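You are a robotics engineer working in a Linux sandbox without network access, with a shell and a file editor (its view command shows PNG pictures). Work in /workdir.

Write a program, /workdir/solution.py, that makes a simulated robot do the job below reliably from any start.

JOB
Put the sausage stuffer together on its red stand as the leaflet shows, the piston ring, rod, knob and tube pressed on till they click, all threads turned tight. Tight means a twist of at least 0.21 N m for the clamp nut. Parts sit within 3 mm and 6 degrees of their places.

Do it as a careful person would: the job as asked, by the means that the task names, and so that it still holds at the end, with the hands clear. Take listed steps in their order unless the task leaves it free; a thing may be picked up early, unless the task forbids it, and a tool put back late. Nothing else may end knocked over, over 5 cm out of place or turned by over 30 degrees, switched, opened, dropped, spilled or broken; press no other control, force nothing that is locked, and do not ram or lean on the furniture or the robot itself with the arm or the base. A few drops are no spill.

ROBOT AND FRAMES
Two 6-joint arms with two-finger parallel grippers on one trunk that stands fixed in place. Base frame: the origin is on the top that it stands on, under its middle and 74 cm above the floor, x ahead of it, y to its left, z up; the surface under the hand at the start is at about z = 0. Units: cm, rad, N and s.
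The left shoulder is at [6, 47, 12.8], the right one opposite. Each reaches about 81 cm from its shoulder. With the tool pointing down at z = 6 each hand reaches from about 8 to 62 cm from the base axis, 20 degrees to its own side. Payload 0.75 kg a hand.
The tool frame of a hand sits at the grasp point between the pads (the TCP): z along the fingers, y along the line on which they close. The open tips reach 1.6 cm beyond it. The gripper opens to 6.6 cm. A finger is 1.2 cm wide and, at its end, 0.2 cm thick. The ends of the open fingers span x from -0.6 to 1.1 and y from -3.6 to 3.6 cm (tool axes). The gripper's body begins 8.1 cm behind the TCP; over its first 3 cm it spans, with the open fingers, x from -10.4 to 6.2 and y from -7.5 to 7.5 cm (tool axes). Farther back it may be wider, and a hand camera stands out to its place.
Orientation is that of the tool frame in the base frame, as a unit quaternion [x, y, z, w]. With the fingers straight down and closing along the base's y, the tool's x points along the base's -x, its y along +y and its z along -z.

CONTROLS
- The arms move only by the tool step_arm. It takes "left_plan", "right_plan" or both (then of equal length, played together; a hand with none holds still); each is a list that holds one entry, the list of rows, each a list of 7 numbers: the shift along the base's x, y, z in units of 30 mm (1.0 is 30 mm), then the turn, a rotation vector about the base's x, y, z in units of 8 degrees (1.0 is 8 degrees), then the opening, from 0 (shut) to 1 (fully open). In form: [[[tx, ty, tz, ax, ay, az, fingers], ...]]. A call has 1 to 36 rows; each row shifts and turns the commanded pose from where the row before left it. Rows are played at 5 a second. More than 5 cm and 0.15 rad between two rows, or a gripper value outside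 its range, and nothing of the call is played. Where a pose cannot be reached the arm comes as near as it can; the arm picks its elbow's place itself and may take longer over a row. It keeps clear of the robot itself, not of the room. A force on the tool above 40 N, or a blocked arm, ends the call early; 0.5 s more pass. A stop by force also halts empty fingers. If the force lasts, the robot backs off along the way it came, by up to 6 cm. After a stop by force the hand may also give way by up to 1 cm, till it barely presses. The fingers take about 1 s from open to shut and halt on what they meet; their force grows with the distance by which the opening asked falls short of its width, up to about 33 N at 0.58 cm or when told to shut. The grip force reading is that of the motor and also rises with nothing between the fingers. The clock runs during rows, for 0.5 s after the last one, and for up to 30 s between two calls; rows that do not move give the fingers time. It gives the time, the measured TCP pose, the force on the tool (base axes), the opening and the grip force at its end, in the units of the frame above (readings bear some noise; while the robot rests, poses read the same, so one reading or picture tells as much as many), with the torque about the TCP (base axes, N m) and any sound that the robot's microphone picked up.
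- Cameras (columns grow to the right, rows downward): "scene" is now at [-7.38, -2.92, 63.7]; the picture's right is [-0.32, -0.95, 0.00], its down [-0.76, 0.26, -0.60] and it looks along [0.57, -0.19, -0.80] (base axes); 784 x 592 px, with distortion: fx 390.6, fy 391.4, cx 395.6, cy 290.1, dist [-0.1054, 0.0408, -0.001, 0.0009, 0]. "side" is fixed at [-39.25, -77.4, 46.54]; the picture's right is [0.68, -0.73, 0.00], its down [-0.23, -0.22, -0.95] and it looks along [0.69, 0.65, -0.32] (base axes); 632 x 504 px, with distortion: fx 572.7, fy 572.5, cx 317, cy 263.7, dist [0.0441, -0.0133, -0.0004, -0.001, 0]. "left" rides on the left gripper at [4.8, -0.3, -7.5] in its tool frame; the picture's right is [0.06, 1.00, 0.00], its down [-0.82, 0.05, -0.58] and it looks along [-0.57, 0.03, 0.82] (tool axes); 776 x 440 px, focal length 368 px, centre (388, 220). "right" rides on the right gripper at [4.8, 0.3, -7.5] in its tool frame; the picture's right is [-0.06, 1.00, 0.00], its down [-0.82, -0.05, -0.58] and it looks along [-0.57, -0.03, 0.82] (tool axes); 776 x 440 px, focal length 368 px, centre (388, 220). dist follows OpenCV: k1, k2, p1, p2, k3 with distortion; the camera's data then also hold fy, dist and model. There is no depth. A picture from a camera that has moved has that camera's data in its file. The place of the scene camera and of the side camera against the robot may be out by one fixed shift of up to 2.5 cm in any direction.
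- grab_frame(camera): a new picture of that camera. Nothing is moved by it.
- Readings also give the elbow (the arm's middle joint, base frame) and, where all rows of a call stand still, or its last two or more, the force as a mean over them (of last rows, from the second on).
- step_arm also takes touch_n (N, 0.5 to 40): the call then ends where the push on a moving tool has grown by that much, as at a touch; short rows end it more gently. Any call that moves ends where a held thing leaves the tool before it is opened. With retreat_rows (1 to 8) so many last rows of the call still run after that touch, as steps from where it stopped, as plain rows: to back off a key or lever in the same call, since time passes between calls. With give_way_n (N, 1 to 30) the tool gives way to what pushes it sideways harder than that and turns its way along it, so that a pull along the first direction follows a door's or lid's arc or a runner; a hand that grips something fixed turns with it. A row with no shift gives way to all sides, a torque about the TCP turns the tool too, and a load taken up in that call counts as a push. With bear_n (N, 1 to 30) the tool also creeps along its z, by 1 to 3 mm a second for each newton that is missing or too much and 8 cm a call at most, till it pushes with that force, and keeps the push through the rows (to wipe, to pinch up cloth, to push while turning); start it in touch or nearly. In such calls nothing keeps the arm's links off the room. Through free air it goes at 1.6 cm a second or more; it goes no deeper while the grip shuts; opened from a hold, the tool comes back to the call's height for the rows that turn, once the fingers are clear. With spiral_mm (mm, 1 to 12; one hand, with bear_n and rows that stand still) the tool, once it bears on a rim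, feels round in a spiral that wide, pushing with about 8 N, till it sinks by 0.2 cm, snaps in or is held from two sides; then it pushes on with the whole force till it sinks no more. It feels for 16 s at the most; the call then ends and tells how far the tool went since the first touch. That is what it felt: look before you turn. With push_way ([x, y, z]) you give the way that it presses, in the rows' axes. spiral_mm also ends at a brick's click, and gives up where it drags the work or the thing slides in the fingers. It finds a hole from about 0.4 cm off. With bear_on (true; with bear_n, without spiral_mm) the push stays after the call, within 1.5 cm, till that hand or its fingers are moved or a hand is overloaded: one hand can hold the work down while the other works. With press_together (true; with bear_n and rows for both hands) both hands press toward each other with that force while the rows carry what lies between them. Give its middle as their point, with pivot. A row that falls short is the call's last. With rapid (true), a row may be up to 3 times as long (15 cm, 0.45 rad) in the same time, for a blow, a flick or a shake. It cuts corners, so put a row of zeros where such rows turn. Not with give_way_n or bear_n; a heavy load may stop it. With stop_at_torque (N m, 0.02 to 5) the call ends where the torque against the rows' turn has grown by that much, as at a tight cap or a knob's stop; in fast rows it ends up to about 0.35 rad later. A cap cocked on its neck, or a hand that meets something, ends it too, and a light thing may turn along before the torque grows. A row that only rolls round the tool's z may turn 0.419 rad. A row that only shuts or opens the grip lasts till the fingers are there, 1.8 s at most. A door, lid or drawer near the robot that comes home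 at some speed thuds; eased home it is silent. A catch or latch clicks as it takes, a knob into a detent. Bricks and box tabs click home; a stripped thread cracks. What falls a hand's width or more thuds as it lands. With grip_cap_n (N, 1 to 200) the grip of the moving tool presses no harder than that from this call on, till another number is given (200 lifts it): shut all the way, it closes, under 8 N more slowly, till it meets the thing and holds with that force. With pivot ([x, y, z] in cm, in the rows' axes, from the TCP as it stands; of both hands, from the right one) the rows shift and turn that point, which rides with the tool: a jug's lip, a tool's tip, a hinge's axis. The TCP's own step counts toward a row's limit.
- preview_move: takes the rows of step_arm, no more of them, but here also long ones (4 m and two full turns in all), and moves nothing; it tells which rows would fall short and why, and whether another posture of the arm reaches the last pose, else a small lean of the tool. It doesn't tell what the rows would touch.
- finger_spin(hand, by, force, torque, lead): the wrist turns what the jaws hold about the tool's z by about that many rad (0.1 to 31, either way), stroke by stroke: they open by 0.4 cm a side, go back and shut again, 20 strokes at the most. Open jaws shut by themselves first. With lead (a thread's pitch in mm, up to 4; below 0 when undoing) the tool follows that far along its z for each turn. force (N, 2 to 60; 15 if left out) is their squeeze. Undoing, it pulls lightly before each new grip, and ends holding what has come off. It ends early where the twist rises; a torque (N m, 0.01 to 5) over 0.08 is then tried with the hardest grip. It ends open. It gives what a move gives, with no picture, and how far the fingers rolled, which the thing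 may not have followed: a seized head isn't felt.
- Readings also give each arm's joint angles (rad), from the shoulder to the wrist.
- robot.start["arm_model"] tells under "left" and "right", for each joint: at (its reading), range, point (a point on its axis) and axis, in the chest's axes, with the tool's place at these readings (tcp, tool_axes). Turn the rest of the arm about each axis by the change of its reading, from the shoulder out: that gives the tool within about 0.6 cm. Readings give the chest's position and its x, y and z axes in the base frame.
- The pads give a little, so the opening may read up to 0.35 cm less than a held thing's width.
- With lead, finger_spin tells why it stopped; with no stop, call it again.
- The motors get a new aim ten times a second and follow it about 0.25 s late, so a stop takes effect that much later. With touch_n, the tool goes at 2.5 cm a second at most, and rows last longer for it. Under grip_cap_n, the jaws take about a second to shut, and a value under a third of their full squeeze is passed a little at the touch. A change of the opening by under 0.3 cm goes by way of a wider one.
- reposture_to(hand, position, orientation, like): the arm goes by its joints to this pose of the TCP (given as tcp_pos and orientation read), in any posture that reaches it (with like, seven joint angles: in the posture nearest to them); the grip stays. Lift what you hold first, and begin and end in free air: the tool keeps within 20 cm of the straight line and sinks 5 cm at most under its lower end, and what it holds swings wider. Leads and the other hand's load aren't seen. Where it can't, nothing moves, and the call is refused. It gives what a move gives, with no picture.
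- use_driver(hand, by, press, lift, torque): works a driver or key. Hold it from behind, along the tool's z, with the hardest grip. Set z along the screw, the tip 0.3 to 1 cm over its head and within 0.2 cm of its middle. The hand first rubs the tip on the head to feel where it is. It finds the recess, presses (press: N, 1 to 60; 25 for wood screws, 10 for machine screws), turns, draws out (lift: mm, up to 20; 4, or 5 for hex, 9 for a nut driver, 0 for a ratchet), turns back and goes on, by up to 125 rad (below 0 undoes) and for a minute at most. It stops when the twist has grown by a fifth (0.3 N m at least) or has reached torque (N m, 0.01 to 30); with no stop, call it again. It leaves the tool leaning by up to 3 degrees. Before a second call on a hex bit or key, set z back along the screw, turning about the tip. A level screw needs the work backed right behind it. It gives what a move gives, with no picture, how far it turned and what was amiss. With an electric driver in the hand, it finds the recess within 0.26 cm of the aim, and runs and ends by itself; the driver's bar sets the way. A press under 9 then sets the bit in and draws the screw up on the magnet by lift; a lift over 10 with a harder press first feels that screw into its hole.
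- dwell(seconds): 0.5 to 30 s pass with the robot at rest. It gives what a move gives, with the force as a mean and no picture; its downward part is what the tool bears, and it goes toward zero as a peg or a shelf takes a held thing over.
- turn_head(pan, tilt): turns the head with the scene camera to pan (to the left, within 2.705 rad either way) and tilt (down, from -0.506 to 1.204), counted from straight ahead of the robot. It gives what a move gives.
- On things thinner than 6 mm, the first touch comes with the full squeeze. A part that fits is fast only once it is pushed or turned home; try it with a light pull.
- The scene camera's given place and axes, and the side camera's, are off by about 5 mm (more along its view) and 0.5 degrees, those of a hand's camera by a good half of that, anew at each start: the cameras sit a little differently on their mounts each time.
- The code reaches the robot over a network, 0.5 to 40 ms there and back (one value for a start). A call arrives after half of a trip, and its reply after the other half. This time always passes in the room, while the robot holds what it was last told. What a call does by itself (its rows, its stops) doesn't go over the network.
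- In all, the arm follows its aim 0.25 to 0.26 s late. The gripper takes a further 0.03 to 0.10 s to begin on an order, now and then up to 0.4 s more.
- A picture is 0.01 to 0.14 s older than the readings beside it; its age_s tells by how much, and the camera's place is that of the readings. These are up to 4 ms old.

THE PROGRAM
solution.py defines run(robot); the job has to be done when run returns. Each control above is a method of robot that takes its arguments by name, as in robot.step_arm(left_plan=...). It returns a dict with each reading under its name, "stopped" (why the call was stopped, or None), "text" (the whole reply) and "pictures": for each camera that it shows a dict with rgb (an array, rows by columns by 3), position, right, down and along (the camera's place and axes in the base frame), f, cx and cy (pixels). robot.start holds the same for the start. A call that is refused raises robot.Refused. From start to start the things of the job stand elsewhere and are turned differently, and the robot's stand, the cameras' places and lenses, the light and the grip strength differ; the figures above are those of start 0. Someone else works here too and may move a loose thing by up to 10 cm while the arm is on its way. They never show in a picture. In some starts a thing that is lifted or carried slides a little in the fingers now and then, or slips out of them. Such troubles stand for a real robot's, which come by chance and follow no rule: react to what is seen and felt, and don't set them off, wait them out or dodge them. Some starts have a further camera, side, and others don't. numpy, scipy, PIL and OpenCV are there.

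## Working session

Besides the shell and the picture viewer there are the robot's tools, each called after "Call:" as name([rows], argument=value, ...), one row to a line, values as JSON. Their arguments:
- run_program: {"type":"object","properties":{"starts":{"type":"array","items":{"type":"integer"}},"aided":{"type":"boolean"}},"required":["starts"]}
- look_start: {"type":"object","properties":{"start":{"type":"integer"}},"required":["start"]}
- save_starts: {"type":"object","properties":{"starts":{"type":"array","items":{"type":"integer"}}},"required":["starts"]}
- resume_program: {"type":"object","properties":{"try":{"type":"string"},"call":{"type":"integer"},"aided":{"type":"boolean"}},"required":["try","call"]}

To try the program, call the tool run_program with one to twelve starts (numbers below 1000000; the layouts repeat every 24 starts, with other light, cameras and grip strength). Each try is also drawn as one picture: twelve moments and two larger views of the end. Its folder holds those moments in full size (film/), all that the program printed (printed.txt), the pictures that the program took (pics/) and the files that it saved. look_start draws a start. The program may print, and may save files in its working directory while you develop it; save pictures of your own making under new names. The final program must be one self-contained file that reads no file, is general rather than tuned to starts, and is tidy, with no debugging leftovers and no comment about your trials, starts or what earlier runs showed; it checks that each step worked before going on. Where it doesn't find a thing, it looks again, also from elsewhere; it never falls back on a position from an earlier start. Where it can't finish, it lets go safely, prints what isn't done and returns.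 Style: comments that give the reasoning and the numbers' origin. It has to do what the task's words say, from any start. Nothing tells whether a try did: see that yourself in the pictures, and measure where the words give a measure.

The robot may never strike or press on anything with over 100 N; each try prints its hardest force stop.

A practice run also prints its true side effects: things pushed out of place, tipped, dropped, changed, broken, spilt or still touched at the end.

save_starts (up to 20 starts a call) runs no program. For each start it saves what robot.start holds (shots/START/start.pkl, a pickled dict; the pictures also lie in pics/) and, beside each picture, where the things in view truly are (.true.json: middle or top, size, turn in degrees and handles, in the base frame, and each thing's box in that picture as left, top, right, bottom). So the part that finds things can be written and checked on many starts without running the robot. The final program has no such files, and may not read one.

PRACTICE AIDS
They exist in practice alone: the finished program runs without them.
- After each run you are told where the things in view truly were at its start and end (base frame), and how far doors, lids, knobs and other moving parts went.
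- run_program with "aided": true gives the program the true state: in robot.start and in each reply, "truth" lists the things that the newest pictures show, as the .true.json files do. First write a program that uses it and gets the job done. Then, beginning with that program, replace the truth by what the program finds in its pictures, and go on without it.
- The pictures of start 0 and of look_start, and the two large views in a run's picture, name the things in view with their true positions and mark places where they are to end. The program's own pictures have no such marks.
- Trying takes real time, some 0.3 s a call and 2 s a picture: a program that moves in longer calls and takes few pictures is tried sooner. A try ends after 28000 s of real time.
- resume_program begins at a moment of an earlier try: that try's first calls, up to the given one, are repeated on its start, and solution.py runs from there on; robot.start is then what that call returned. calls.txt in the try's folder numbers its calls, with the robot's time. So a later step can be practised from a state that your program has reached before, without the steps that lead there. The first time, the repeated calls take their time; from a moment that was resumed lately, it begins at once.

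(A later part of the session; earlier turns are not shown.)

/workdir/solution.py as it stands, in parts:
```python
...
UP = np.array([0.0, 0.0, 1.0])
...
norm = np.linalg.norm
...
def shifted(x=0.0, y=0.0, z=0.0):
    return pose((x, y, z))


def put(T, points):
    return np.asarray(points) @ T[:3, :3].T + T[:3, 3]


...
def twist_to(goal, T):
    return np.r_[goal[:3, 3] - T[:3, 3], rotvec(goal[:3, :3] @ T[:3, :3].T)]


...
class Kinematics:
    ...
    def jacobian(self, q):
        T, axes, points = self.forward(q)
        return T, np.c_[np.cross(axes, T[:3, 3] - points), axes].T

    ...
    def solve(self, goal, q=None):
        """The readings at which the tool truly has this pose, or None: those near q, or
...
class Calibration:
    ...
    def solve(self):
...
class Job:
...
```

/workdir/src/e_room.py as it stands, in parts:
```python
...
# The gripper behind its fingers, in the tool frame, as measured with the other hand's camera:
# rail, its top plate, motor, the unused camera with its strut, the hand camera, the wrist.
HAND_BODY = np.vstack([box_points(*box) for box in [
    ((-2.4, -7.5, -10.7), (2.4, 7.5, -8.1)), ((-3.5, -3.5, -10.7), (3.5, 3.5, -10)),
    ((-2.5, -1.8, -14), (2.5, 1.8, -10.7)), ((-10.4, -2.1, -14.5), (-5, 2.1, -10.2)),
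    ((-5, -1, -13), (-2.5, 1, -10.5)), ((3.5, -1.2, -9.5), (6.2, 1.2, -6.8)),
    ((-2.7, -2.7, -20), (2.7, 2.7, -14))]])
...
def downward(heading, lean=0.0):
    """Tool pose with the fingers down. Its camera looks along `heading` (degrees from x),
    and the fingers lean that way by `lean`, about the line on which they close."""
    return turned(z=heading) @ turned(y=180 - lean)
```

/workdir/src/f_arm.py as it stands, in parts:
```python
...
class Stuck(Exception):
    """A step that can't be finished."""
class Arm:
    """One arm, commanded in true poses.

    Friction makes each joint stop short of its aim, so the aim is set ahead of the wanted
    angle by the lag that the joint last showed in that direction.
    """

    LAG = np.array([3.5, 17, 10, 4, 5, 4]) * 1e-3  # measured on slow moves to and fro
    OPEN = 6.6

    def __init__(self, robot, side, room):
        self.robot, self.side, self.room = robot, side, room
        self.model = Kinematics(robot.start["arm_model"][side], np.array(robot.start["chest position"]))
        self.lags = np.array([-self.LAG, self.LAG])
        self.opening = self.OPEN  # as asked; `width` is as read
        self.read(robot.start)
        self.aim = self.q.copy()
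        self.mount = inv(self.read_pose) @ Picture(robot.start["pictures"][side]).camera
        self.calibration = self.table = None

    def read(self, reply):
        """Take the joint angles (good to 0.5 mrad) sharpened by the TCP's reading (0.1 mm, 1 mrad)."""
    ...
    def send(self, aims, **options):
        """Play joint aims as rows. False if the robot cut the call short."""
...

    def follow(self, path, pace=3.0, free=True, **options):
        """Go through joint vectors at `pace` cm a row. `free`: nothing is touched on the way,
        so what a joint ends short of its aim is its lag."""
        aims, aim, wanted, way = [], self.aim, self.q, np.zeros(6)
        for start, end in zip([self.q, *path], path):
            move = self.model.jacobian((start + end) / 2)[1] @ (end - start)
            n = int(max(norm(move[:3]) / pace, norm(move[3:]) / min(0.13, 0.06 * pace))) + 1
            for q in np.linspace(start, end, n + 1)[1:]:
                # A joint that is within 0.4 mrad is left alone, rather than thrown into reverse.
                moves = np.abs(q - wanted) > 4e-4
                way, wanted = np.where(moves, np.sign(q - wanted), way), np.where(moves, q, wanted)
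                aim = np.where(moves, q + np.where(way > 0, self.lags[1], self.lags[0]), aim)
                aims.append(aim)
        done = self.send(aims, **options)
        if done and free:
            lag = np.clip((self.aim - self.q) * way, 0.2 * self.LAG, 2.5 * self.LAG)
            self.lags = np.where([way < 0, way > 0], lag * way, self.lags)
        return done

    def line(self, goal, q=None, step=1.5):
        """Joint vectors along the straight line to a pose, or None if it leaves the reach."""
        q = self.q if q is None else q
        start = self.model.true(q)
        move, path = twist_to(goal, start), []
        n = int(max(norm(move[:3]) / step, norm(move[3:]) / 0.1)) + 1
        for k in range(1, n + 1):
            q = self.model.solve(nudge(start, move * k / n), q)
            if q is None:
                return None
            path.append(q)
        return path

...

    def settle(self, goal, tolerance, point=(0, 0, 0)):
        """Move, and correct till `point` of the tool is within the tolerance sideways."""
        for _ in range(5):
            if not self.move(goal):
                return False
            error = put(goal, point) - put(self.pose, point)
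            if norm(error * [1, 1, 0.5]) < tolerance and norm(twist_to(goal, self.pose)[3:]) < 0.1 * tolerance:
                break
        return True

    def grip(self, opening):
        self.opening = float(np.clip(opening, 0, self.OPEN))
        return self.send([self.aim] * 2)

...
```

View /workdir/v/a.png

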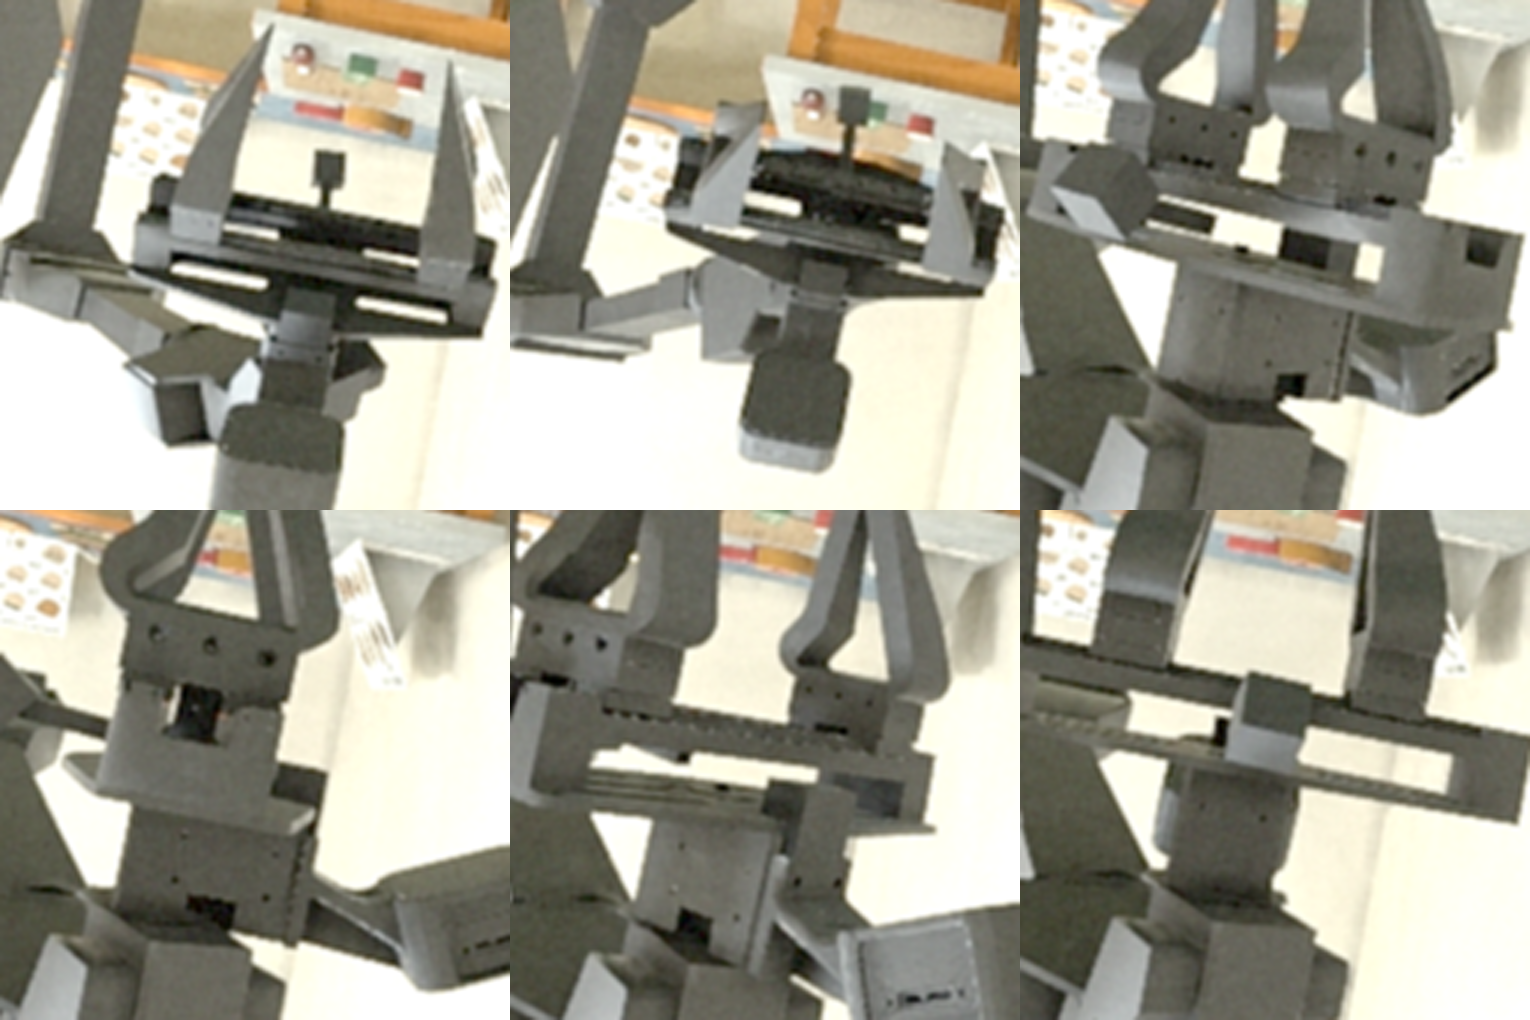

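```bash
cd /workdir; python - <<'E'
s=open('src/e_room.py').read()
s=s.replace("""# rail, its top plate, motor, the unused camera with its strut, the hand camera, the wrist.""","""# rail, its tapered plate, motor, the unused camera with its strut, the hand camera, the wrist.""")
s=s.replace("""    ((-2.4, -7.5, -10.7), (2.4, 7.5, -8.1)), ((-3.5, -3.5, -10.7), (3.5, 3.5, -10)),
""","""    ((-2.4, -7.5, -10.7), (2.4, 7.5, -8.1)),
    *[((0.15 * y - 3.5, -y, -10.7), (3.5 - 0.15 * y, y, -10.3)) for y in (1, 2.5, 3.5, 5)],
""")
open('src/e_room.py','w').write(s)
s=open('src/f_arm.py').read()
a=s.index('    def follow(');b=s.index('    def line(')
s=s[:a]+'''    def ahead(self, q, way):
        """The aim at which joints that move in these directions come to rest at q."""
        return q + np.where(way > 0, self.lags[1], self.lags[0])

    def learn(self, moved):
        """Take the lag of the joints that have just moved freely. A change is put down to
        friction if the joint has reversed, and to its spring's sag if not."""
        change = np.clip(self.aim - self.ahead(self.q, self.way), -0.015, 0.015) * moved
        self.lags += change * np.where(self.way == self.learnt_way, 1, [self.way < 0, self.way > 0])
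        band = (self.lags[1] - self.lags[0]) / 2
        excess = band - np.clip(band, 0.4 * self.LAG, 1.7 * self.LAG)
        self.lags += excess * np.array([self.way > 0, -1 * (self.way < 0)]) * 2
        self.learnt_way = np.where(moved, self.way, self.learnt_way)

    def follow(self, path, pace=3.0, free=True, **options):
        """Go through joint vectors at `pace` cm a row. `free`: nothing is touched on the way."""
        aims, aim, wanted, run = [], self.aim, self.q, np.zeros(6)
        for start, end in zip([self.q, *path], path):
            move = self.model.jacobian((start + end) / 2)[1] @ (end - start)
            n = int(max(norm(move[:3]) / pace, norm(move[3:]) / min(0.13, 0.06 * pace))) + 1
            for q in np.linspace(start, end, n + 1)[1:]:
                # A joint is thrown into reverse only for more than an encoder's step.
                step = q - wanted
                moves = (step * self.way > 0) | (np.abs(step) > 0.0015)
                run = np.where(moves, step + run * (run * step > 0), run)
                self.way, wanted = np.where(moves, np.sign(step), self.way), np.where(moves, q, wanted)
                aim = np.where(moves, self.ahead(q, self.way), aim)
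                aims.append(aim)
        done = self.send(aims, **options)
        if done and free:
            self.learn(np.abs(run) > 0.012)
        return done

'''+s[b:]
a=s.index('    def settle(');b=s.index('    def grip(')
s=s[:a]+'''    def settle(self, goal, way, tolerance, point=(0, 0, 0), run=0.012, tries=6):
        """Come to `goal` ready to go on along `way`, with the tool's `point` within the tolerance
        of that line. Joints stick and then jump, so nudging them doesn't work; but the same
        run-up ends at the same place, so it is repeated with a corrected aim."""
        q = self.model.solve(goal, self.q)
        if q is None:
            raise Stuck("a pose is out of reach")
        rate = np.linalg.solve(self.model.jacobian(q)[1], np.r_[way, 0, 0, 0])
        self.way = np.where(rate > 0, 1, -1)
        run_up = self.way * np.maximum(0.4 * np.abs(rate), run)
        for k in range(tries):
            back, aim = self.ahead(q - run_up, -self.way), self.ahead(q, self.way)
            if not self.send([back, back, aim, aim]):
                return False
            self.lags += (q - self.q) * (1 if k == 0 else 0.7)
            error = put(goal, point) - put(self.pose, point)
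            print("    settle", k, error * 10, (q - self.q) * 1e3)
            if norm(error - 0.7 * way * (error @ way)) < tolerance:
                break
        return True

'''+s[b:]
s=s.replace("""        self.lags = np.array([-self.LAG, self.LAG])
""","""        self.lags = np.array([-self.LAG, self.LAG])  # going down, and going up
        self.way, self.learnt_way = np.zeros(6), np.zeros(6)
""")
s=s.replace("np.array([3.5, 17, 10, 4, 5, 4])","np.array([3.5, 17, 9, 3.5, 4, 3.5])")
open('src/f_arm.py','w').write(s)
E
cat > dev/exp_arm.py <<'E'
def run(robot):
    job = Job(robot); arm = job.arm
    for k, (T, run) in enumerate([(shifted(22, -25, 30) @ downward(30), 0.012), (shifted(34, -18, 32) @ downward(-20, 20), 0.012), (shifted(23, -25, 30) @ downward(30), 0.022), (shifted(34, -17, 32) @ downward(-20, 20), 0.022)]):
        arm.follow([arm.model.solve(shifted(z=3) @ T)])
        arm.move(T); print("    arrive", twist_to(T, arm.pose)[:3] * 10)
        arm.settle(T, -UP, 0.001, run=run)
        for pace in 0.15, 0.4, 1.0:
            arm.settle(T, -UP, 0.04, run=run)
            for d in 1, 2:
                G = shifted(z=-d) @ T
                arm.move(G, pace); print("    down", pace, d, twist_to(G, arm.pose)[:3] * 10)
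            arm.move(shifted(z=0.5) @ T)
E
cat src/[a-g]*.py dev/exp_arm.py dev/wrap.py > solution.py; python -c "import runpy;runpy.run_path('solution.py')"
```

```text
(no output)
```

Call:
run_program(starts=[0,9])

```text
start 0: the program ran to its end; ended at 164 s after 126 calls; force stops 0; side effects: none; picture: runs/012_start0/film.png
truly, at the start (base frame, cm): base seal middle [31.4, -47.0, 2.0], turned 89.0 degrees; stuffer barrel middle [42.1, -4.0, 6.3], turned -154.0 degrees; piston middle [14.8, -3.5, 1.7], turned 92.0 degrees; yoke bar middle [20.2, -33.0, 0.6], turned -20.0 degrees; guide bush middle [20.3, -24.4, 1.0], turned 6.0 degrees; piston ring middle [40.7, -47.3, 2.1], turned 89.0 degrees; push rod middle [48.2, -47.5, 8.3], turned 89.0 degrees; clamp nut middle [30.0, -8.6, 0.8], turned -50.0 degrees; clamp nut middle [36.0, 5.9, 0.8], turned 88.0 degrees; palm knob middle [26.8, -16.4, 1.7], turned 33.0 degrees; stuffing tube middle [43.2, -35.6, 1.2], turned -60.0 degrees; walnut base middle [32.4, 41.7, 5.7], turned -90.0 degrees; candle middle [29.9, 67.0, 4.4], turned 90.0 degrees; candle middle [36.9, 67.0, 4.4], turned 90.0 degrees; candle cup middle [45.4, 34.2, 1.6], turned 90.0 degrees; candle middle [43.9, 67.0, 4.4], turned 90.0 degrees
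truly, at the end (base frame, cm): base seal middle [31.4, -47.0, 2.0], turned 89.0 degrees; stuffer barrel middle [42.1, -4.0, 6.3], turned -154.0 degrees; piston middle [14.8, -3.5, 1.7], turned 92.0 degrees; yoke bar middle [20.2, -33.0, 0.6], turned -20.0 degrees; guide bush middle [20.3, -24.4, 1.0], turned 6.0 degrees; piston ring middle [40.7, -47.3, 2.1], turned 89.0 degrees; push rod middle [48.2, -47.5, 8.3], turned 89.0 degrees; clamp nut middle [30.0, -8.6, 0.8], turned -50.0 degrees; clamp nut middle [36.0, 5.9, 0.8], turned 88.0 degrees; palm knob middle [26.8, -16.4, 1.7], turned 33.0 degrees; stuffing tube middle [43.2, -35.6, 1.2], turned -60.0 degrees; walnut base middle [32.4, 41.7, 5.7], turned -90.0 degrees; leaflet middle [61.1, -18.5, 13.3], turned -88.0 degrees; candle middle [29.9, 67.0, 4.4], turned 90.0 degrees; candle middle [36.9, 67.0, 4.4], turned 90.0 degrees; candle cup middle [45.4, 34.2, 1.6], turned 90.0 degrees

start 9: the program ran to its end; ended at 165 s after 128 calls; force stops 0; side effects: none; picture: runs/012_start9/film.png
truly, at the start (base frame, cm): base seal middle [10.2, -33.5, 2.0], turned 88.0 degrees; stuffer barrel middle [30.0, 2.9, 6.3], turned -96.0 degrees; piston middle [20.4, -1.5, 1.7], turned 177.0 degrees; yoke bar middle [12.5, -21.6, 0.6], turned 168.0 degrees; guide bush middle [39.1, -5.0, 1.0], turned 68.0 degrees; piston ring middle [19.5, -33.9, 2.1], turned 88.0 degrees; push rod middle [27.0, -34.2, 8.3], turned 88.0 degrees; clamp nut middle [12.4, -8.3, 0.8], turned 118.0 degrees; clamp nut middle [12.7, -14.2, 0.8], turned -51.0 degrees; palm knob middle [23.9, -11.4, 1.7], turned 71.0 degrees; stuffing tube middle [36.8, -27.6, 1.2], turned -53.0 degrees; walnut base middle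 [27.4, 46.7, 5.7], turned -90.0 degrees; candle cup middle [40.4, 39.2, 1.6], turned 90.0 degrees; leaflet middle [57.3, 46.7, 13.3], turned -90.0 degrees; parts rest middle [18.0, -33.8, 1.9], turned -2.0 degrees; candle middle [31.9, 72.0, 4.4], turned 90.0 degrees
truly, at the end (base frame, cm): base seal middle [10.2, -33.5, 2.0], turned 88.0 degrees; stuffer barrel middle [30.0, 2.9, 6.3], turned -96.0 degrees; piston middle [20.4, -1.5, 1.7], turned 177.0 degrees; yoke bar middle [12.5, -21.6, 0.6], turned 168.0 degrees; guide bush middle [39.1, -5.0, 1.0], turned 68.0 degrees; piston ring middle [19.5, -33.9, 2.1], turned 88.0 degrees; push rod middle [27.0, -34.2, 8.3], turned 88.0 degrees; clamp nut middle [12.4, -8.3, 0.8], turned 118.0 degrees; clamp nut middle [12.7, -14.2, 0.8], turned -51.0 degrees; palm knob middle [23.9, -11.4, 1.7], turned 71.0 degrees; stuffing tube middle [36.8, -27.6, 1.2], turned -53.0 degrees; walnut base middle [27.4, 46.7, 5.7], turned -90.0 degrees; leaflet middle [55.4, -14.8, 13.3], turned -88.0 degrees; candle cup middle [40.4, 39.2, 1.6], turned 90.0 degrees; leaflet middle [57.3, 46.7, 13.3], turned -90.0 degrees; candle middle [31.9, 72.0, 4.4], turned 90.0 degrees
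```

```bash
cd /workdir; grep -h "^    " runs/012_start0/trace.txt | sed 's/  */ /g' | cut -c1-100; echo; grep -h "^    " runs/012_start9/trace.txt | sed 's/  */ /g' | cut -d'[' -f1,2 | paste - - - | cut -c1-150
```

```text
 arrive [-0.15 0.89 -1.27]
 settle 0 [ 0.75 -0.85 1.06] [-2.07 -0. -3.63 -2.76 3.67 3.89]
 settle 1 [-0.96 -0.64 -0.68] [-0.12 -3.89 5.96 2.24 -1.91 -4.42]
 settle 2 [-1.05 -0.03 0.44] [ 2.84 -1.82 0.19 0.29 1.54 6.22]
 settle 3 [-0.16 -0.33 -0.12] [ 0.99 -1.68 1.98 -1.72 -0.94 -6.37]
 settle 4 [0.49 1.44 0.21] [ 3.52 6.87 -7.11 -2.54 3.38 5.74]
 settle 5 [-0.39 1.13 -1.15] [ 3.3 1.79 2.26 0.41 -3.35 5.83]
 settle 0 [0.53 0.96 0.44] [ 1.49 3.61 -4.85 -1.36 0.89 3.79]
 settle 1 [-0.95 -0.19 -0. ] [-1.69 -1.73 1.6 5.71 1.01 -7.79]
 settle 2 [ 1.08 0.14 -0.03] [-3.48 2.11 -1.87 0.8 -0.68 -4.28]
 settle 3 [ 0.61 0.19 -0.22] [-0.21 0.4 0.38 -1.66 -2.47 -2.94]
 settle 4 [ 0.11 0.16 -0.6 ] [ 1.25 -1.85 3.76 -1.74 -5.08 7.8 ]
 down 0.15 1 [-1.83 0.36 0.64]
 down 0.15 2 [ 1.01 0.48 -1.97]
 settle 0 [-1.13 -0.74 -0.03] [ 3.67 -5.51 5.24 -2.7 -1.9 2.59]
 settle 1 [-0.02 -0.23 0.24] [-2.07 3.3 -3.89 2.26 6.42 -3.14]
 down 0.4 1 [0.88 0.16 0.55]
 down 0.4 2 [-0.43 0.3 -0.6 ]
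 settle 0 [ 0.29 -1.77 1.54] [ -7.13 -11.44 5.39 3.44 -7.1 -10.08]
 settle 1 [-1.04 0.27 -0.42] [ 5.1 1.51 0.02 -1.99 3.27 5.69]
 settle 2 [-0.52 0.03 -0.44] [ 3.29 -0.43 1.91 -2.37 -0.23 3.72]
 settle 3 [0.7 0.53 0.35] [-3.63 4.57 -5.45 3.74 3.36 -3. ]
 settle 4 [-0.44 0.32 0.06] [ 3.29 -1.94 1.59 -1.82 -2.77 2.55]
 settle 5 [-0.47 0.62 0.48] [ 4.72 -2.2 0.41 -2.78 -3.3 10.84]
 down 1.0 1 [ 0.13 0.18 -0.28]
 down 1.0 2 [ 0.14 0.42 -0.78]
 arrive [-1.2 -1.9 3.51]
 settle 0 [ 0.89 -0.63 0.8 ] [-0.81 1.47 -3.86 -4.36 2.73 -3.41]
 settle 1 [-0.7 0.96 0.19] [ 4.31 3.94 -5.46 -3.6 5.67 5.61]
 settle 2 [ 0.28 -0.82 -0.28] [-1.65 -6.71 10.33 0.5 -9.52 3.27]
 settle 3 [-0.86 0.09 0.6 ] [ 0.66 -0.44 -2.14 2.45 3.21 -3.63]
 settle 4 [ 1.8 0.98 -0.04] [ -1.07 12.04 -15.58 -3.39 9.57 -1.66]
 settle 5 [-0.47 0.21 0.63] [ 2.21 -5.01 5.29 -1.56 -6.42 0.53]
 settle 0 [ 0.64 -0.09 -0.31] [-2.52 1.77 -1.82 2.26 0.56 -3.68]
 settle 1 [-0.17 0.27 0.29] [ 0.02 -3. 2.94 1.9 -4.82 3.39]
 down 0.15 1 [ 0.75 -0.8 -0.52]
 down 0.15 2 [ 0.9 -2.16 1.04]
 settle 0 [ 0.84 -0.9 -0.06] [-1.38 1.45 -1.12 -3.71 2.49 -1.79]
 settle 1 [-0.45 -0.39 -0.3 ] [-2.02 -6.55 8.97 5.74 -8.01 5.36]
 settle 2 [ 0.3 -0.4 -0.28] [-0.51 -1.71 3.64 -1.29 -2.96 5.54]
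 settle 3 [-0.34 -0.37 -0.04] [-1.17 0.56 -1.42 2.64 3.64 -3.61]
 settle 4 [-0.32 0.85 0.51] [ 2.41 2.55 -4.96 -1.36 3. 1.36]
 settle 5 [-0.26 -0.41 0.2 ] [ 0.88 -2.49 3.11 -1.87 -1.4 -1.52]
 down 0.4 1 [ 0.9 0.04 -0.22]
 down 0.4 2 [ 0.69 -0.39 -1.15]
 settle 0 [0.27 0.12 2.2 ] [ 0.34 1.13 -8.64 -1.86 4.09 5.59]
 settle 1 [ 0.77 0.63 -0.46] [-2.47 4.17 -4.82 3.73 1.19 0.39]
 settle 2 [-0.57 0.28 0.42] [ 0.69 -3.67 3.27 2.23 -4.3 -1.72]
 settle 3 [ 0.46 -0.36 -1.24] [-0.5 -3.66 9.84 -1.44 -8.56 0.27]
 settle 4 [ 1.35 -0.63 -0.1 ] [-1.58 2.06 -1.44 -4.61 0.51 -1.77]
 settle 5 [-0.66 0.6 1. ] [ 0.86 2.28 -7.24 2.54 5.77 3.48]
 down 1.0 1 [ 0.05 -0.05 -0.72]
 down 1.0 2 [ 0.77 0.25 -0.19]
 arrive [-1.23 0.72 -1.17]
 settle 0 [-1.04 -0.55 -0.29] [-1.92 -5.51 6.24 5.24 -3.56 2.65]
 settle 1 [0.94 0.64 0.8 ] [-1.9 6.47 -8.86 0.9 6.12 2.04]
 settle 2 [ 1.06 -0.69 0.3 ] [-3.26 1.4 -2.36 -1.84 2.3 -9.28]
 settle 3 [-0.82 0.99 -0.01] [ 3.36 1.16 -1.05 1.63 0.27 6.25]
 settle 4 [-0.43 -0.72 0.64] [ 0.61 -3.42 1.06 -1.41 0.53 2.37]
 settle 5 [-0.92 -0.64 0.88] [-1.34 -1.43 -1.64 3.62 5.22 -0.2 ]
 settle 0 [-0.01 0.05 0.31] [-1.82 0.04 -1.11 2.8 0.62 -0.35]
 down 0.15 1 [ 1.58 -0.13 -0.61]
 down 0.15 2 [ 0.64 2.22 -2.79]
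 settle 0 [ 0.78 1.01 -0.87] [ 4.91 7.35 -4. -6.94 2.6 4.97]
 settle 1 [ 1.39 -0.82 0.78] [-10.63 1.53 -4.14 6.92 3.11 -16.36]
 settle 2 [-0.46 -0.5 -1.13] [ 2.07 -4.94 8.57 -2.63 -6.59 4.69]
 settle 3 [-0.68 -1.14 0.56] [ 0.96 -5.08 2.94 -2.17 0.25 2.79]
 settle 4 [-0.87 0.56 -1.16] [ 0.99 1.47 2.57 3.89 0.01 -3.8 ]
 settle 5 [0.31 0.55 0.49] [ 0.19 2.94 -4.45 0.2 2.35 4.34]
 down 0.4 1 [-0.07 0.7 -0.13]
 down 0.4 2 [-0.52 0.47 -0.21]
 settle 0 [ 0.95 0.41 -1. ] [-3.33 8.15 -4.32 2.16 5.4 -1.88]
 settle 1 [ 0.07 -1.07 -1.18] [-0.28 -3.74 7.61 -3.22 -4.28 1.69]
 settle 2 [-0.33 0.84 -0.53] [ 0.39 1.28 0.58 3.42 -1.6 -4.32]
 settle 3 [ 0.36 0.58 -0.55] [ 1.68 1.04 0.88 -2.03 -3.08 2.94]
 settle 4 [-0.51 -0.04 0.1 ] [ 3.67 -1.1 0.71 -3.27 0.28 -2.36]
 settle 5 [ 0.18 -0.1 0.33] [-3.01 1.16 -2.24 3.29 2.34 1.93]
 down 1.0 1 [ 1.6 -0.87 -0.07]
 down 1.0 2 [ 0.36 0.39 -0.39]
 arrive [-0.52 -1.15 -1.35]
 settle 0 [ 0.26 -0.24 1.78] [-1. 0.57 -6.94 -0.03 3.89 -6.18]
 settle 1 [-0.68 -2.02 0.13] [-0.48 -5.27 6.97 -2.06 1.53 3. ]
 settle 2 [ 0.15 0.33 -0.87] [ 0.13 -0.16 3.29 0.31 -3.5 0.6 ]
 settle 3 [-0.32 -0.06 -0.03] [ 0.86 -3.87 5.73 -0.23 -5.1 3.89]
 settle 4 [ 0.23 1.08 -0.51] [-0.54 5.73 -6.94 3.13 3.89 3.04]
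 settle 5 [1.63 0.59 0.65] [-3.22 3.09 -6.52 1.61 -1.8 -4.21]
 settle 0 [ 0.23 0.81 -0.06] [ 3.06 5.94 -6.96 -5.75 5.52 -1.1 ]
 settle 1 [-0.84 -0.62 1.18] [-0.7 -0.92 -3.76 3.01 5.96 0.79]
 settle 2 [-0.08 -0.64 -0.21] [-1.99 -2.38 3.4 2.95 -1.41 1.01]
 settle 3 [-1.09 -0.04 0.18] [ 2.45 -5.7 7.49 -0.21 -5.13 1.07]
 settle 4 [0.33 0.74 0.57] [ 2.91 4.24 -6.63 -5.93 3.69 -1.15]
 settle 5 [ 0. -0.96 0.59] [-2.58 -2.13 0.23 2.71 1.26 -0.91]
 down 0.15 1 [ 1.86 0.08 -1.5 ]
 down 0.15 2 [ 0.94 -1.33 -0.15]
 settle 0 [-0.89 -1.66 0.29] [ -3.02 -10.4 12.24 6.26 -6.86 -0.91]
 settle 1 [ 1.46 -0.2 0.32] [-0.62 3.72 -4.97 -5.99 1.98 -1.42]
 settle 2 [ 0.38 0.63 -0.51] [-0.42 2.43 -1.75 1.14 -0.54 4. ]
 settle 3 [0.6 1.35 0.49] [ 1.53 2.83 -4.9 -1.86 -1.92 -1.01]
 settle 4 [ 0.15 -0.5 -0.65] [-2.35 -0.54 2.27 3.02 -0.41 -3.14]
 settle 5 [ 0.07 -0.09 -0.49] [-0.44 3.82 -3.9 -0.04 5.63 0.5 ]
 down 0.4 1 [ 0.53 -0.43 0.02]
 down 0.4 2 [ 0.27 -0.82 0.08]
 settle 0 [-0.35 -1.46 1.5 ] [-1.15 -4.95 1.67 -0.37 1.13 -4.01]
 settle 1 [-0.09 1.35 -0.41] [ 3.1 -0.91 3.47 -1.78 -7.1 6.03]
 settle 2 [-0.29 0.82 -0.2 ] [ 1.66 3.82 -4.73 -0.18 3.88 2.52]
 settle 3 [-0.45 -0.77 0.89] [-0.29 -3.97 2.35 0.4 -0.56 -2.92]
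 settle 4 [-0.38 -0.38 -0.49] [ 1.45 -5.61 10.15 -2.06 -7.41 3.72]
 settle 5 [0.56 0.61 0.65] [ -1. 5.97 -10.84 1. 6.68 -0.95]
 down 1.0 1 [ 0.8 0.17 -0.88]
 down 1.0 2 [ 1.7 -0.06 -2.05]

 arrive [-0.26 0.02 -0.56]	 settle 0 [ 0.33 -0.15 0.82] 	 settle 1 [ 0.7 -0.12 0.62] 
 settle 2 [ 0.16 -0.13 -0.31] 	 settle 3 [-1.58 1.56 -1.11] 	 settle 4 [-0.24 -0.88 -0.32] 
 settle 5 [ 0.69 -0.7 -0.05] 	 settle 0 [0.62 0.32 1.04] 	 settle 1 [-0.73 0.27 -0.99] 
 settle 2 [-0.29 -0.09 -0.18] 	 down 0.15 1 [-1.17 0.69 -0.23]	 down 0.15 2 [ 1. -0.16 -0.01]
 settle 0 [-0.19 0.78 -0.64] 	 settle 1 [ 0.89 -0.45 0.45] 	 settle 2 [0.1 0.03 0.35] 
 down 0.4 1 [-0.55 0.1 -0.17]	 down 0.4 2 [ 0.14 0.34 -0.33]	 settle 0 [ 0.29 -0.65 -0.35] 
 settle 1 [ 0.6 0.74 -0.42] 	 settle 2 [-0.75 0.23 0.34] 	 settle 3 [ 0.47 -0.12 -0.59] 
 settle 4 [ 0.25 0.69 -0.06] 	 settle 5 [ 0.02 -0.39 -0.12] 	 down 1.0 1 [ 0.62 -0.51 0.12]
 down 1.0 2 [-0.06 0.12 0.55]	 arrive [-1.95 -2.61 1.67]	 settle 0 [-0.42 -1.31 0.83] 
 settle 1 [ 0.59 -1.24 0.19] 	 settle 2 [ 1.2 0.99 -0.64] 	 settle 3 [0.31 0.29 0.94] 
 settle 4 [-0.98 1.04 -0.37] 	 settle 5 [-0.62 -1.51 0.21] 	 settle 0 [ 0.51 -0.2 -0.05] 
 settle 1 [-0.96 1.4 0.49] 	 settle 2 [ 0.62 -0.17 -0.83] 	 settle 3 [0.23 1.62 0.68] 
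 settle 4 [ 1.01 -0.41 -0.24] 	 settle 5 [ 0.76 -0.15 0.56] 	 down 0.15 1 [ 0.12 -1.03 -0.78]
 down 0.15 2 [-1.4 0.48 1.12]	 settle 0 [0.16 0.14 0.16] 	 down 0.4 1 [0.14 0.1 0.62]
 down 0.4 2 [-0.59 0.46 -0.45]	 settle 0 [-0.2 1.21 -1.26] 	 settle 1 [ 0.1 -0.95 1.55] 
 settle 2 [0.23 0.6 0.45] 	 settle 3 [-0.13 -1.09 1.16] 	 settle 4 [ 0.21 0.34 -2.23] 
 settle 5 [-1.02 0.3 0.77] 	 down 1.0 1 [ 0.7 -0.58 -0.55]	 down 1.0 2 [ 0.14 0.4 -0.2 ]
 arrive [-1.42 0.67 0.13]	 settle 0 [-0.87 1.04 0.21] 	 settle 1 [ 0.42 0.53 -0.04] 
 settle 2 [-0.21 -0.33 0.44] 	 settle 3 [0.36 0.27 0.16] 	 settle 4 [-0.58 -0.91 -0.11] 
 settle 5 [-0.25 -0.08 1.02] 	 settle 0 [ 0.66 0.47 -0.86] 	 settle 1 [-0.32 -0.65 0.89] 
 settle 2 [1.12 0.21 0.39] 	 settle 3 [-0.94 0.44 -0.37] 	 settle 4 [0.27 0.24 0.76] 
 settle 5 [0.14 0.12 0.27] 	 down 0.15 1 [-0.93 0.02 -1.02]	 down 0.15 2 [-0.23 0.46 -0.49]
 settle 0 [ 0.55 -0.6 0.99] 	 settle 1 [-0.68 0.51 0.44] 	 settle 2 [ 1.5 -0.57 0.1 ] 
 settle 3 [-0.3 -0.41 -0.3 ] 	 settle 4 [-0.86 -1.04 0.61] 	 settle 5 [ 0.44 0.85 -0.62] 
 down 0.4 1 [-0.64 0.66 -0.28]	 down 0.4 2 [-0.3 1.43 -2.12]	 settle 0 [-1. 0.01 1.78] 
 settle 1 [-0.55 0.74 0.52] 	 settle 2 [-0.03 -1.09 0.23] 	 settle 3 [ 0.35 0.54 -0.13] 
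 settle 4 [-0.43 -1.21 0.04] 	 settle 5 [-0.93 1. 0.28] 	 down 1.0 1 [-0.87 0.7 -1.04]
 down 1.0 2 [ 0.14 -0.09 1.4 ]	 arrive [-2.05 -3.05 4.21]	 settle 0 [0.67 0.01 0.16] 
 settle 1 [-0.06 -1.64 -0.33] 	 settle 2 [-0.27 -0.03 -0.23] 	 settle 3 [-0.13 0.11 -0.13] 
 settle 4 [1.42 0.83 0.07] 	 settle 5 [-0.06 -0.14 0.79] 	 settle 0 [-1.03 -0.56 -0.47] 
 settle 1 [0.96 0.15 0.19] 	 settle 2 [-0.47 -0.82 0.02] 	 settle 3 [ 0.83 1.53 -0.3 ] 
 settle 4 [-1.36 -0.22 -0.31] 	 settle 5 [ 0.08 -0.5 0.55] 	 down 0.15 1 [ 1.62 0.53 -0.23]
 down 0.15 2 [-0.36 -0.72 -0.6 ]	 settle 0 [-0.07 2.09 1.4 ] 	 settle 1 [-0.21 0.58 -0.1 ] 
 settle 2 [ 0.49 -0.02 -0.1 ] 	 settle 3 [ 0.74 -1.05 -1.55] 	 settle 4 [ 0.55 0.6 -0.07] 
 settle 5 [ 0.22 -0.2 1.2 ] 	 down 0.4 1 [-0.21 -0.28 0.01]	 down 0.4 2 [-0.66 -1. 0.14]
 settle 0 [1.3 0.54 0.67] 	 settle 1 [-0.49 0.77 0.91] 	 settle 2 [0.14 0.42 1.03] 
 settle 3 [-0.65 -0.47 0.27] 	 settle 4 [ 0.03 -0.06 0.06] 	 down 1.0 1 [-0.46 -0.6 -1.35]
 down 1.0 2 [-0.4 0.21 1.09]		
```

```bash
cd /workdir; grep -h -i "commanded" runs/00[3-8]*/printed.txt runs/00[3-8]*/trace.txt 2>/dev/null | cut -c1-400 | head -3; cat > dev/exp_arm.py <<'E'
def run(robot):
    job = Job(robot); arm = job.arm
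    T = shifted(22, -25, 30) @ downward(30)
    arm.follow([arm.model.solve(T)]); arm.send([arm.aim])
    q0, T0 = arm.q, arm.pose
    def go(tag, rows):
        arm.read(robot.step_arm(right_plan=[[list(map(float, r)) + [1] for r in rows]]))
        print("    " + tag, np.round((arm.q - q0) * 1e3, 1), np.round(twist_to(arm.pose, T0) * [10, 10, 10, 1e3, 1e3, 1e3], 1))
    Z = np.zeros(6); B = np.array([0.3, -0.2, 0.4, 0.2, 0.1, 0.3])
    for k in range(8): go("same", [B, Z, -B, Z])
    for k in range(12): go("inc", [B, Z, -B + [0.004, 0, 0, 0, 0, 0], Z])
    B = np.array([0, 0, 0.6, 0, 0, 0])
    for k in range(8): go("z", [B, Z, -B / 3, -B / 3, -B / 3, Z])
    for k in range(8): go("big", [B * 2, B * 2, B * 2, Z, -B * 2, -B * 2, -B, -B, Z])
E
cat src/[a-g]*.py dev/exp_arm.py dev/wrap.py > solution.py; python -c "import runpy;runpy.run_path('solution.py')"
```

```text
STOP stopped in row 4 (right hand): the force on the tool passed its limit at 40 N (the readings are from after the stop); the commanded pose is now the measured one
```

Call:
run_program(starts=[0])

```text
start 0: the program ran to its end; ended at 61 s after 38 calls; force stops 0; side effects: none; picture: runs/013_start0/film.png
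truly, at the start (base frame, cm): base seal middle [31.4, -47.0, 2.0], turned 89.0 degrees; stuffer barrel middle [42.1, -4.0, 6.3], turned -154.0 degrees; piston middle [14.8, -3.5, 1.7], turned 92.0 degrees; yoke bar middle [20.2, -33.0, 0.6], turned -20.0 degrees; guide bush middle [20.3, -24.4, 1.0], turned 6.0 degrees; piston ring middle [40.7, -47.3, 2.1], turned 89.0 degrees; push rod middle [48.2, -47.5, 8.3], turned 89.0 degrees; clamp nut middle [30.0, -8.6, 0.8], turned -50.0 degrees; clamp nut middle [36.0, 5.9, 0.8], turned 88.0 degrees; palm knob middle [26.8, -16.4, 1.7], turned 33.0 degrees; stuffing tube middle [43.2, -35.6, 1.2], turned -60.0 degrees; walnut base middle [32.4, 41.7, 5.7], turned -90.0 degrees; candle middle [29.9, 67.0, 4.4], turned 90.0 degrees; candle middle [36.9, 67.0, 4.4], turned 90.0 degrees; candle cup middle [45.4, 34.2, 1.6], turned 90.0 degrees; candle middle [43.9, 67.0, 4.4], turned 90.0 degrees
truly, at the end (base frame, cm): base seal middle [31.4, -47.0, 2.0], turned 89.0 degrees; stuffer barrel middle [42.1, -4.0, 6.3], turned -154.0 degrees; piston middle [14.8, -3.5, 1.7], turned 92.0 degrees; yoke bar middle [20.2, -33.0, 0.6], turned -20.0 degrees; guide bush middle [20.3, -24.4, 1.0], turned 6.0 degrees; piston ring middle [40.7, -47.3, 2.1], turned 89.0 degrees; push rod middle [48.2, -47.5, 8.3], turned 89.0 degrees; clamp nut middle [30.0, -8.6, 0.8], turned -50.0 degrees; clamp nut middle [36.0, 5.9, 0.8], turned 88.0 degrees; palm knob middle [26.8, -16.4, 1.7], turned 33.0 degrees; stuffing tube middle [43.2, -35.6, 1.2], turned -60.0 degrees; walnut base middle [32.4, 41.7, 5.7], turned -90.0 degrees; candle middle [29.9, 67.0, 4.4], turned 90.0 degrees; candle middle [36.9, 67.0, 4.4], turned 90.0 degrees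; candle cup middle [45.4, 34.2, 1.6], turned 90.0 degrees; candle middle [43.9, 67.0, 4.4], turned 90.0 degrees
```

```bash
cd /workdir; grep -h "^    " runs/013_start0/trace.txt | sed 's/  */ /g' | cut -c1-100
```

```text
 same [ 4. -1.7 -6.8 3.3 3. -9.1] [-1.4 1. 2.4 6.4 -0.6 13.8]
 same [ -2.7 -2.1 -6.8 8.7 5. -13.8] [-1. 0.2 2.6 8.2 4.6 13. ]
 same [ -4.3 -1.6 -8.9 6.7 1.7 -17.4] [ 0.2 0.5 3.1 11. 0. 14.5]
 same [ -3.3 -1.4 -10.8 7.1 4.4 -12. ] [-0.2 0.6 3.5 10.4 1. 10.3]
 same [ -3.3 -1.9 -3.8 5. 1.5 -14.1] [-0.1 -0. 1.6 6.4 1.4 11.9]
 same [ -8. -2.9 -10.3 8.6 8.7 -18.8] [-0.1 -1. 3.8 8.6 4. 12.8]
 same [ -9.6 -3.5 -6.4 8.5 6.9 -22.8] [ 0.1 -1.5 2.8 7.4 4.8 15. ]
 same [ -9.9 -3.9 -4.2 8.1 4.8 -21.2] [ 0.3 -1.5 2.3 7.4 4.4 13.1]
 inc [ -5.5 -3.7 -5.8 7.3 8.1 -17.6] [-0.8 -1.2 2.7 5.5 4.9 13.8]
 inc [ -7.6 -5.2 0.5 8.7 1.4 -18. ] [-0.4 -1.2 1.3 7.8 4.9 12.3]
 inc [ -7.5 -5.4 -3.9 8.6 8.5 -21.2] [-1. -1.9 2.6 5.8 6.3 15.7]
 inc [ -3.7 -6. -3.8 6.7 6.4 -18.1] [-1.3 -1.3 2.8 6.7 3.2 16. ]
 inc [ -6.2 -6.8 -4.2 6.4 4.4 -20.7] [-0.5 -1.5 3.1 9. 1.1 15.9]
 inc [ -6. -7. -7.1 5.4 4.9 -15.8] [-0.3 -1.3 4. 10.6 -1.3 11. ]
 inc [-10.3 -7.1 -9.2 8.5 4.6 -20.9] [ 0.4 -1.4 4.6 14.5 -0.3 12.5]
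 inc [ -4.8 -7.4 -10.4 2.9 3.4 -17.6] [ 0.3 -0.9 5.1 13.4 -6.3 13.5]
 inc [ -4.5 -7.2 -10.9 3.6 6.9 -17.5] [-0.3 -1.2 5.1 11.2 -3.8 13.9]
 inc [ -9.6 -7.8 -0.6 8.7 -2.1 -18.8] [ 0.3 -1.2 2.3 13.6 0.5 11. ]
 inc [ -8. -8.7 -0.1 5.5 -0.3 -20.6] [ 0.1 -1.8 2.4 10.6 -1.2 13.8]
 inc [ -0.8 -8.2 -10.4 1.8 8.3 -13.7] [-1.1 -1.3 5.3 9.4 -4.7 13.4]
 z [ -0.8 -6.5 -10.8 2. 8.3 -13.7] [-0.9 -1. 4.9 8.6 -3.8 13.3]
 z [ -0.7 -4.1 -13.3 1.8 9.9 -13.7] [-0.7 -0.6 5. 7.1 -3. 13.4]
 z [ -2.5 -3.9 -11.1 2. 8.1 -13.6] [-0.2 -0.8 4.3 6.8 -2.6 11.6]
 z [ -3. -4. -8.7 1.6 4.8 -13.7] [ 0.1 -0.7 3.6 7.4 -3.4 11.2]
 z [ -3.7 -4. -12.3 1.7 8.8 -13.9] [ 0.1 -1. 4.7 7.1 -3.1 10.6]
 z [ -6.1 -4.9 -11.9 1.7 6.4 -17.6] [ 0.8 -1.2 4.8 9.4 -4.9 11.8]
 z [ -6.6 -5.4 -8.7 2.9 4.7 -17.6] [ 0.6 -1.3 4. 9.3 -3.3 11.7]
 z [ -6.4 -5.4 -12.7 3.2 8.1 -17.6] [ 0.4 -1.3 5.2 10. -3.5 11.9]
 big [ -4.9 8.5 -12.7 3. 6.7 -15.7] [ 1.7 1.1 1.4 -0.2 3.8 11.4]
 big [ 0.5 5.4 -10.4 3.1 8.6 -9. ] [-0.2 0.9 1.6 -1.1 4.6 10.2]
 big [ -3.7 7. -12.5 3.7 8.9 -13.8] [ 0.9 0.7 1.7 -0.6 5. 11. ]
 big [ -8.2 7.4 -10.5 3.5 6.6 -17.5] [ 2.1 0.2 1.1 -0.7 4.8 10.1]
 big [ -5.8 6.9 -6.9 3.6 2.9 -15.8] [ 1.6 0.7 0.1 -0.2 4.5 10.8]
 big [ -8. 5.2 -9.1 3.5 6.6 -17.9] [ 1.7 -0.2 1.2 -0.1 4.3 10.6]
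 big [ -7.3 1.8 -8.6 3.9 9.5 -17.7] [ 0.7 -1.1 2. 0.2 4.7 11.3]
 big [ -6.4 5.3 -9.2 3.4 6.5 -17.6] [ 1.4 0. 1.2 -0.1 4.2 11.9]
```

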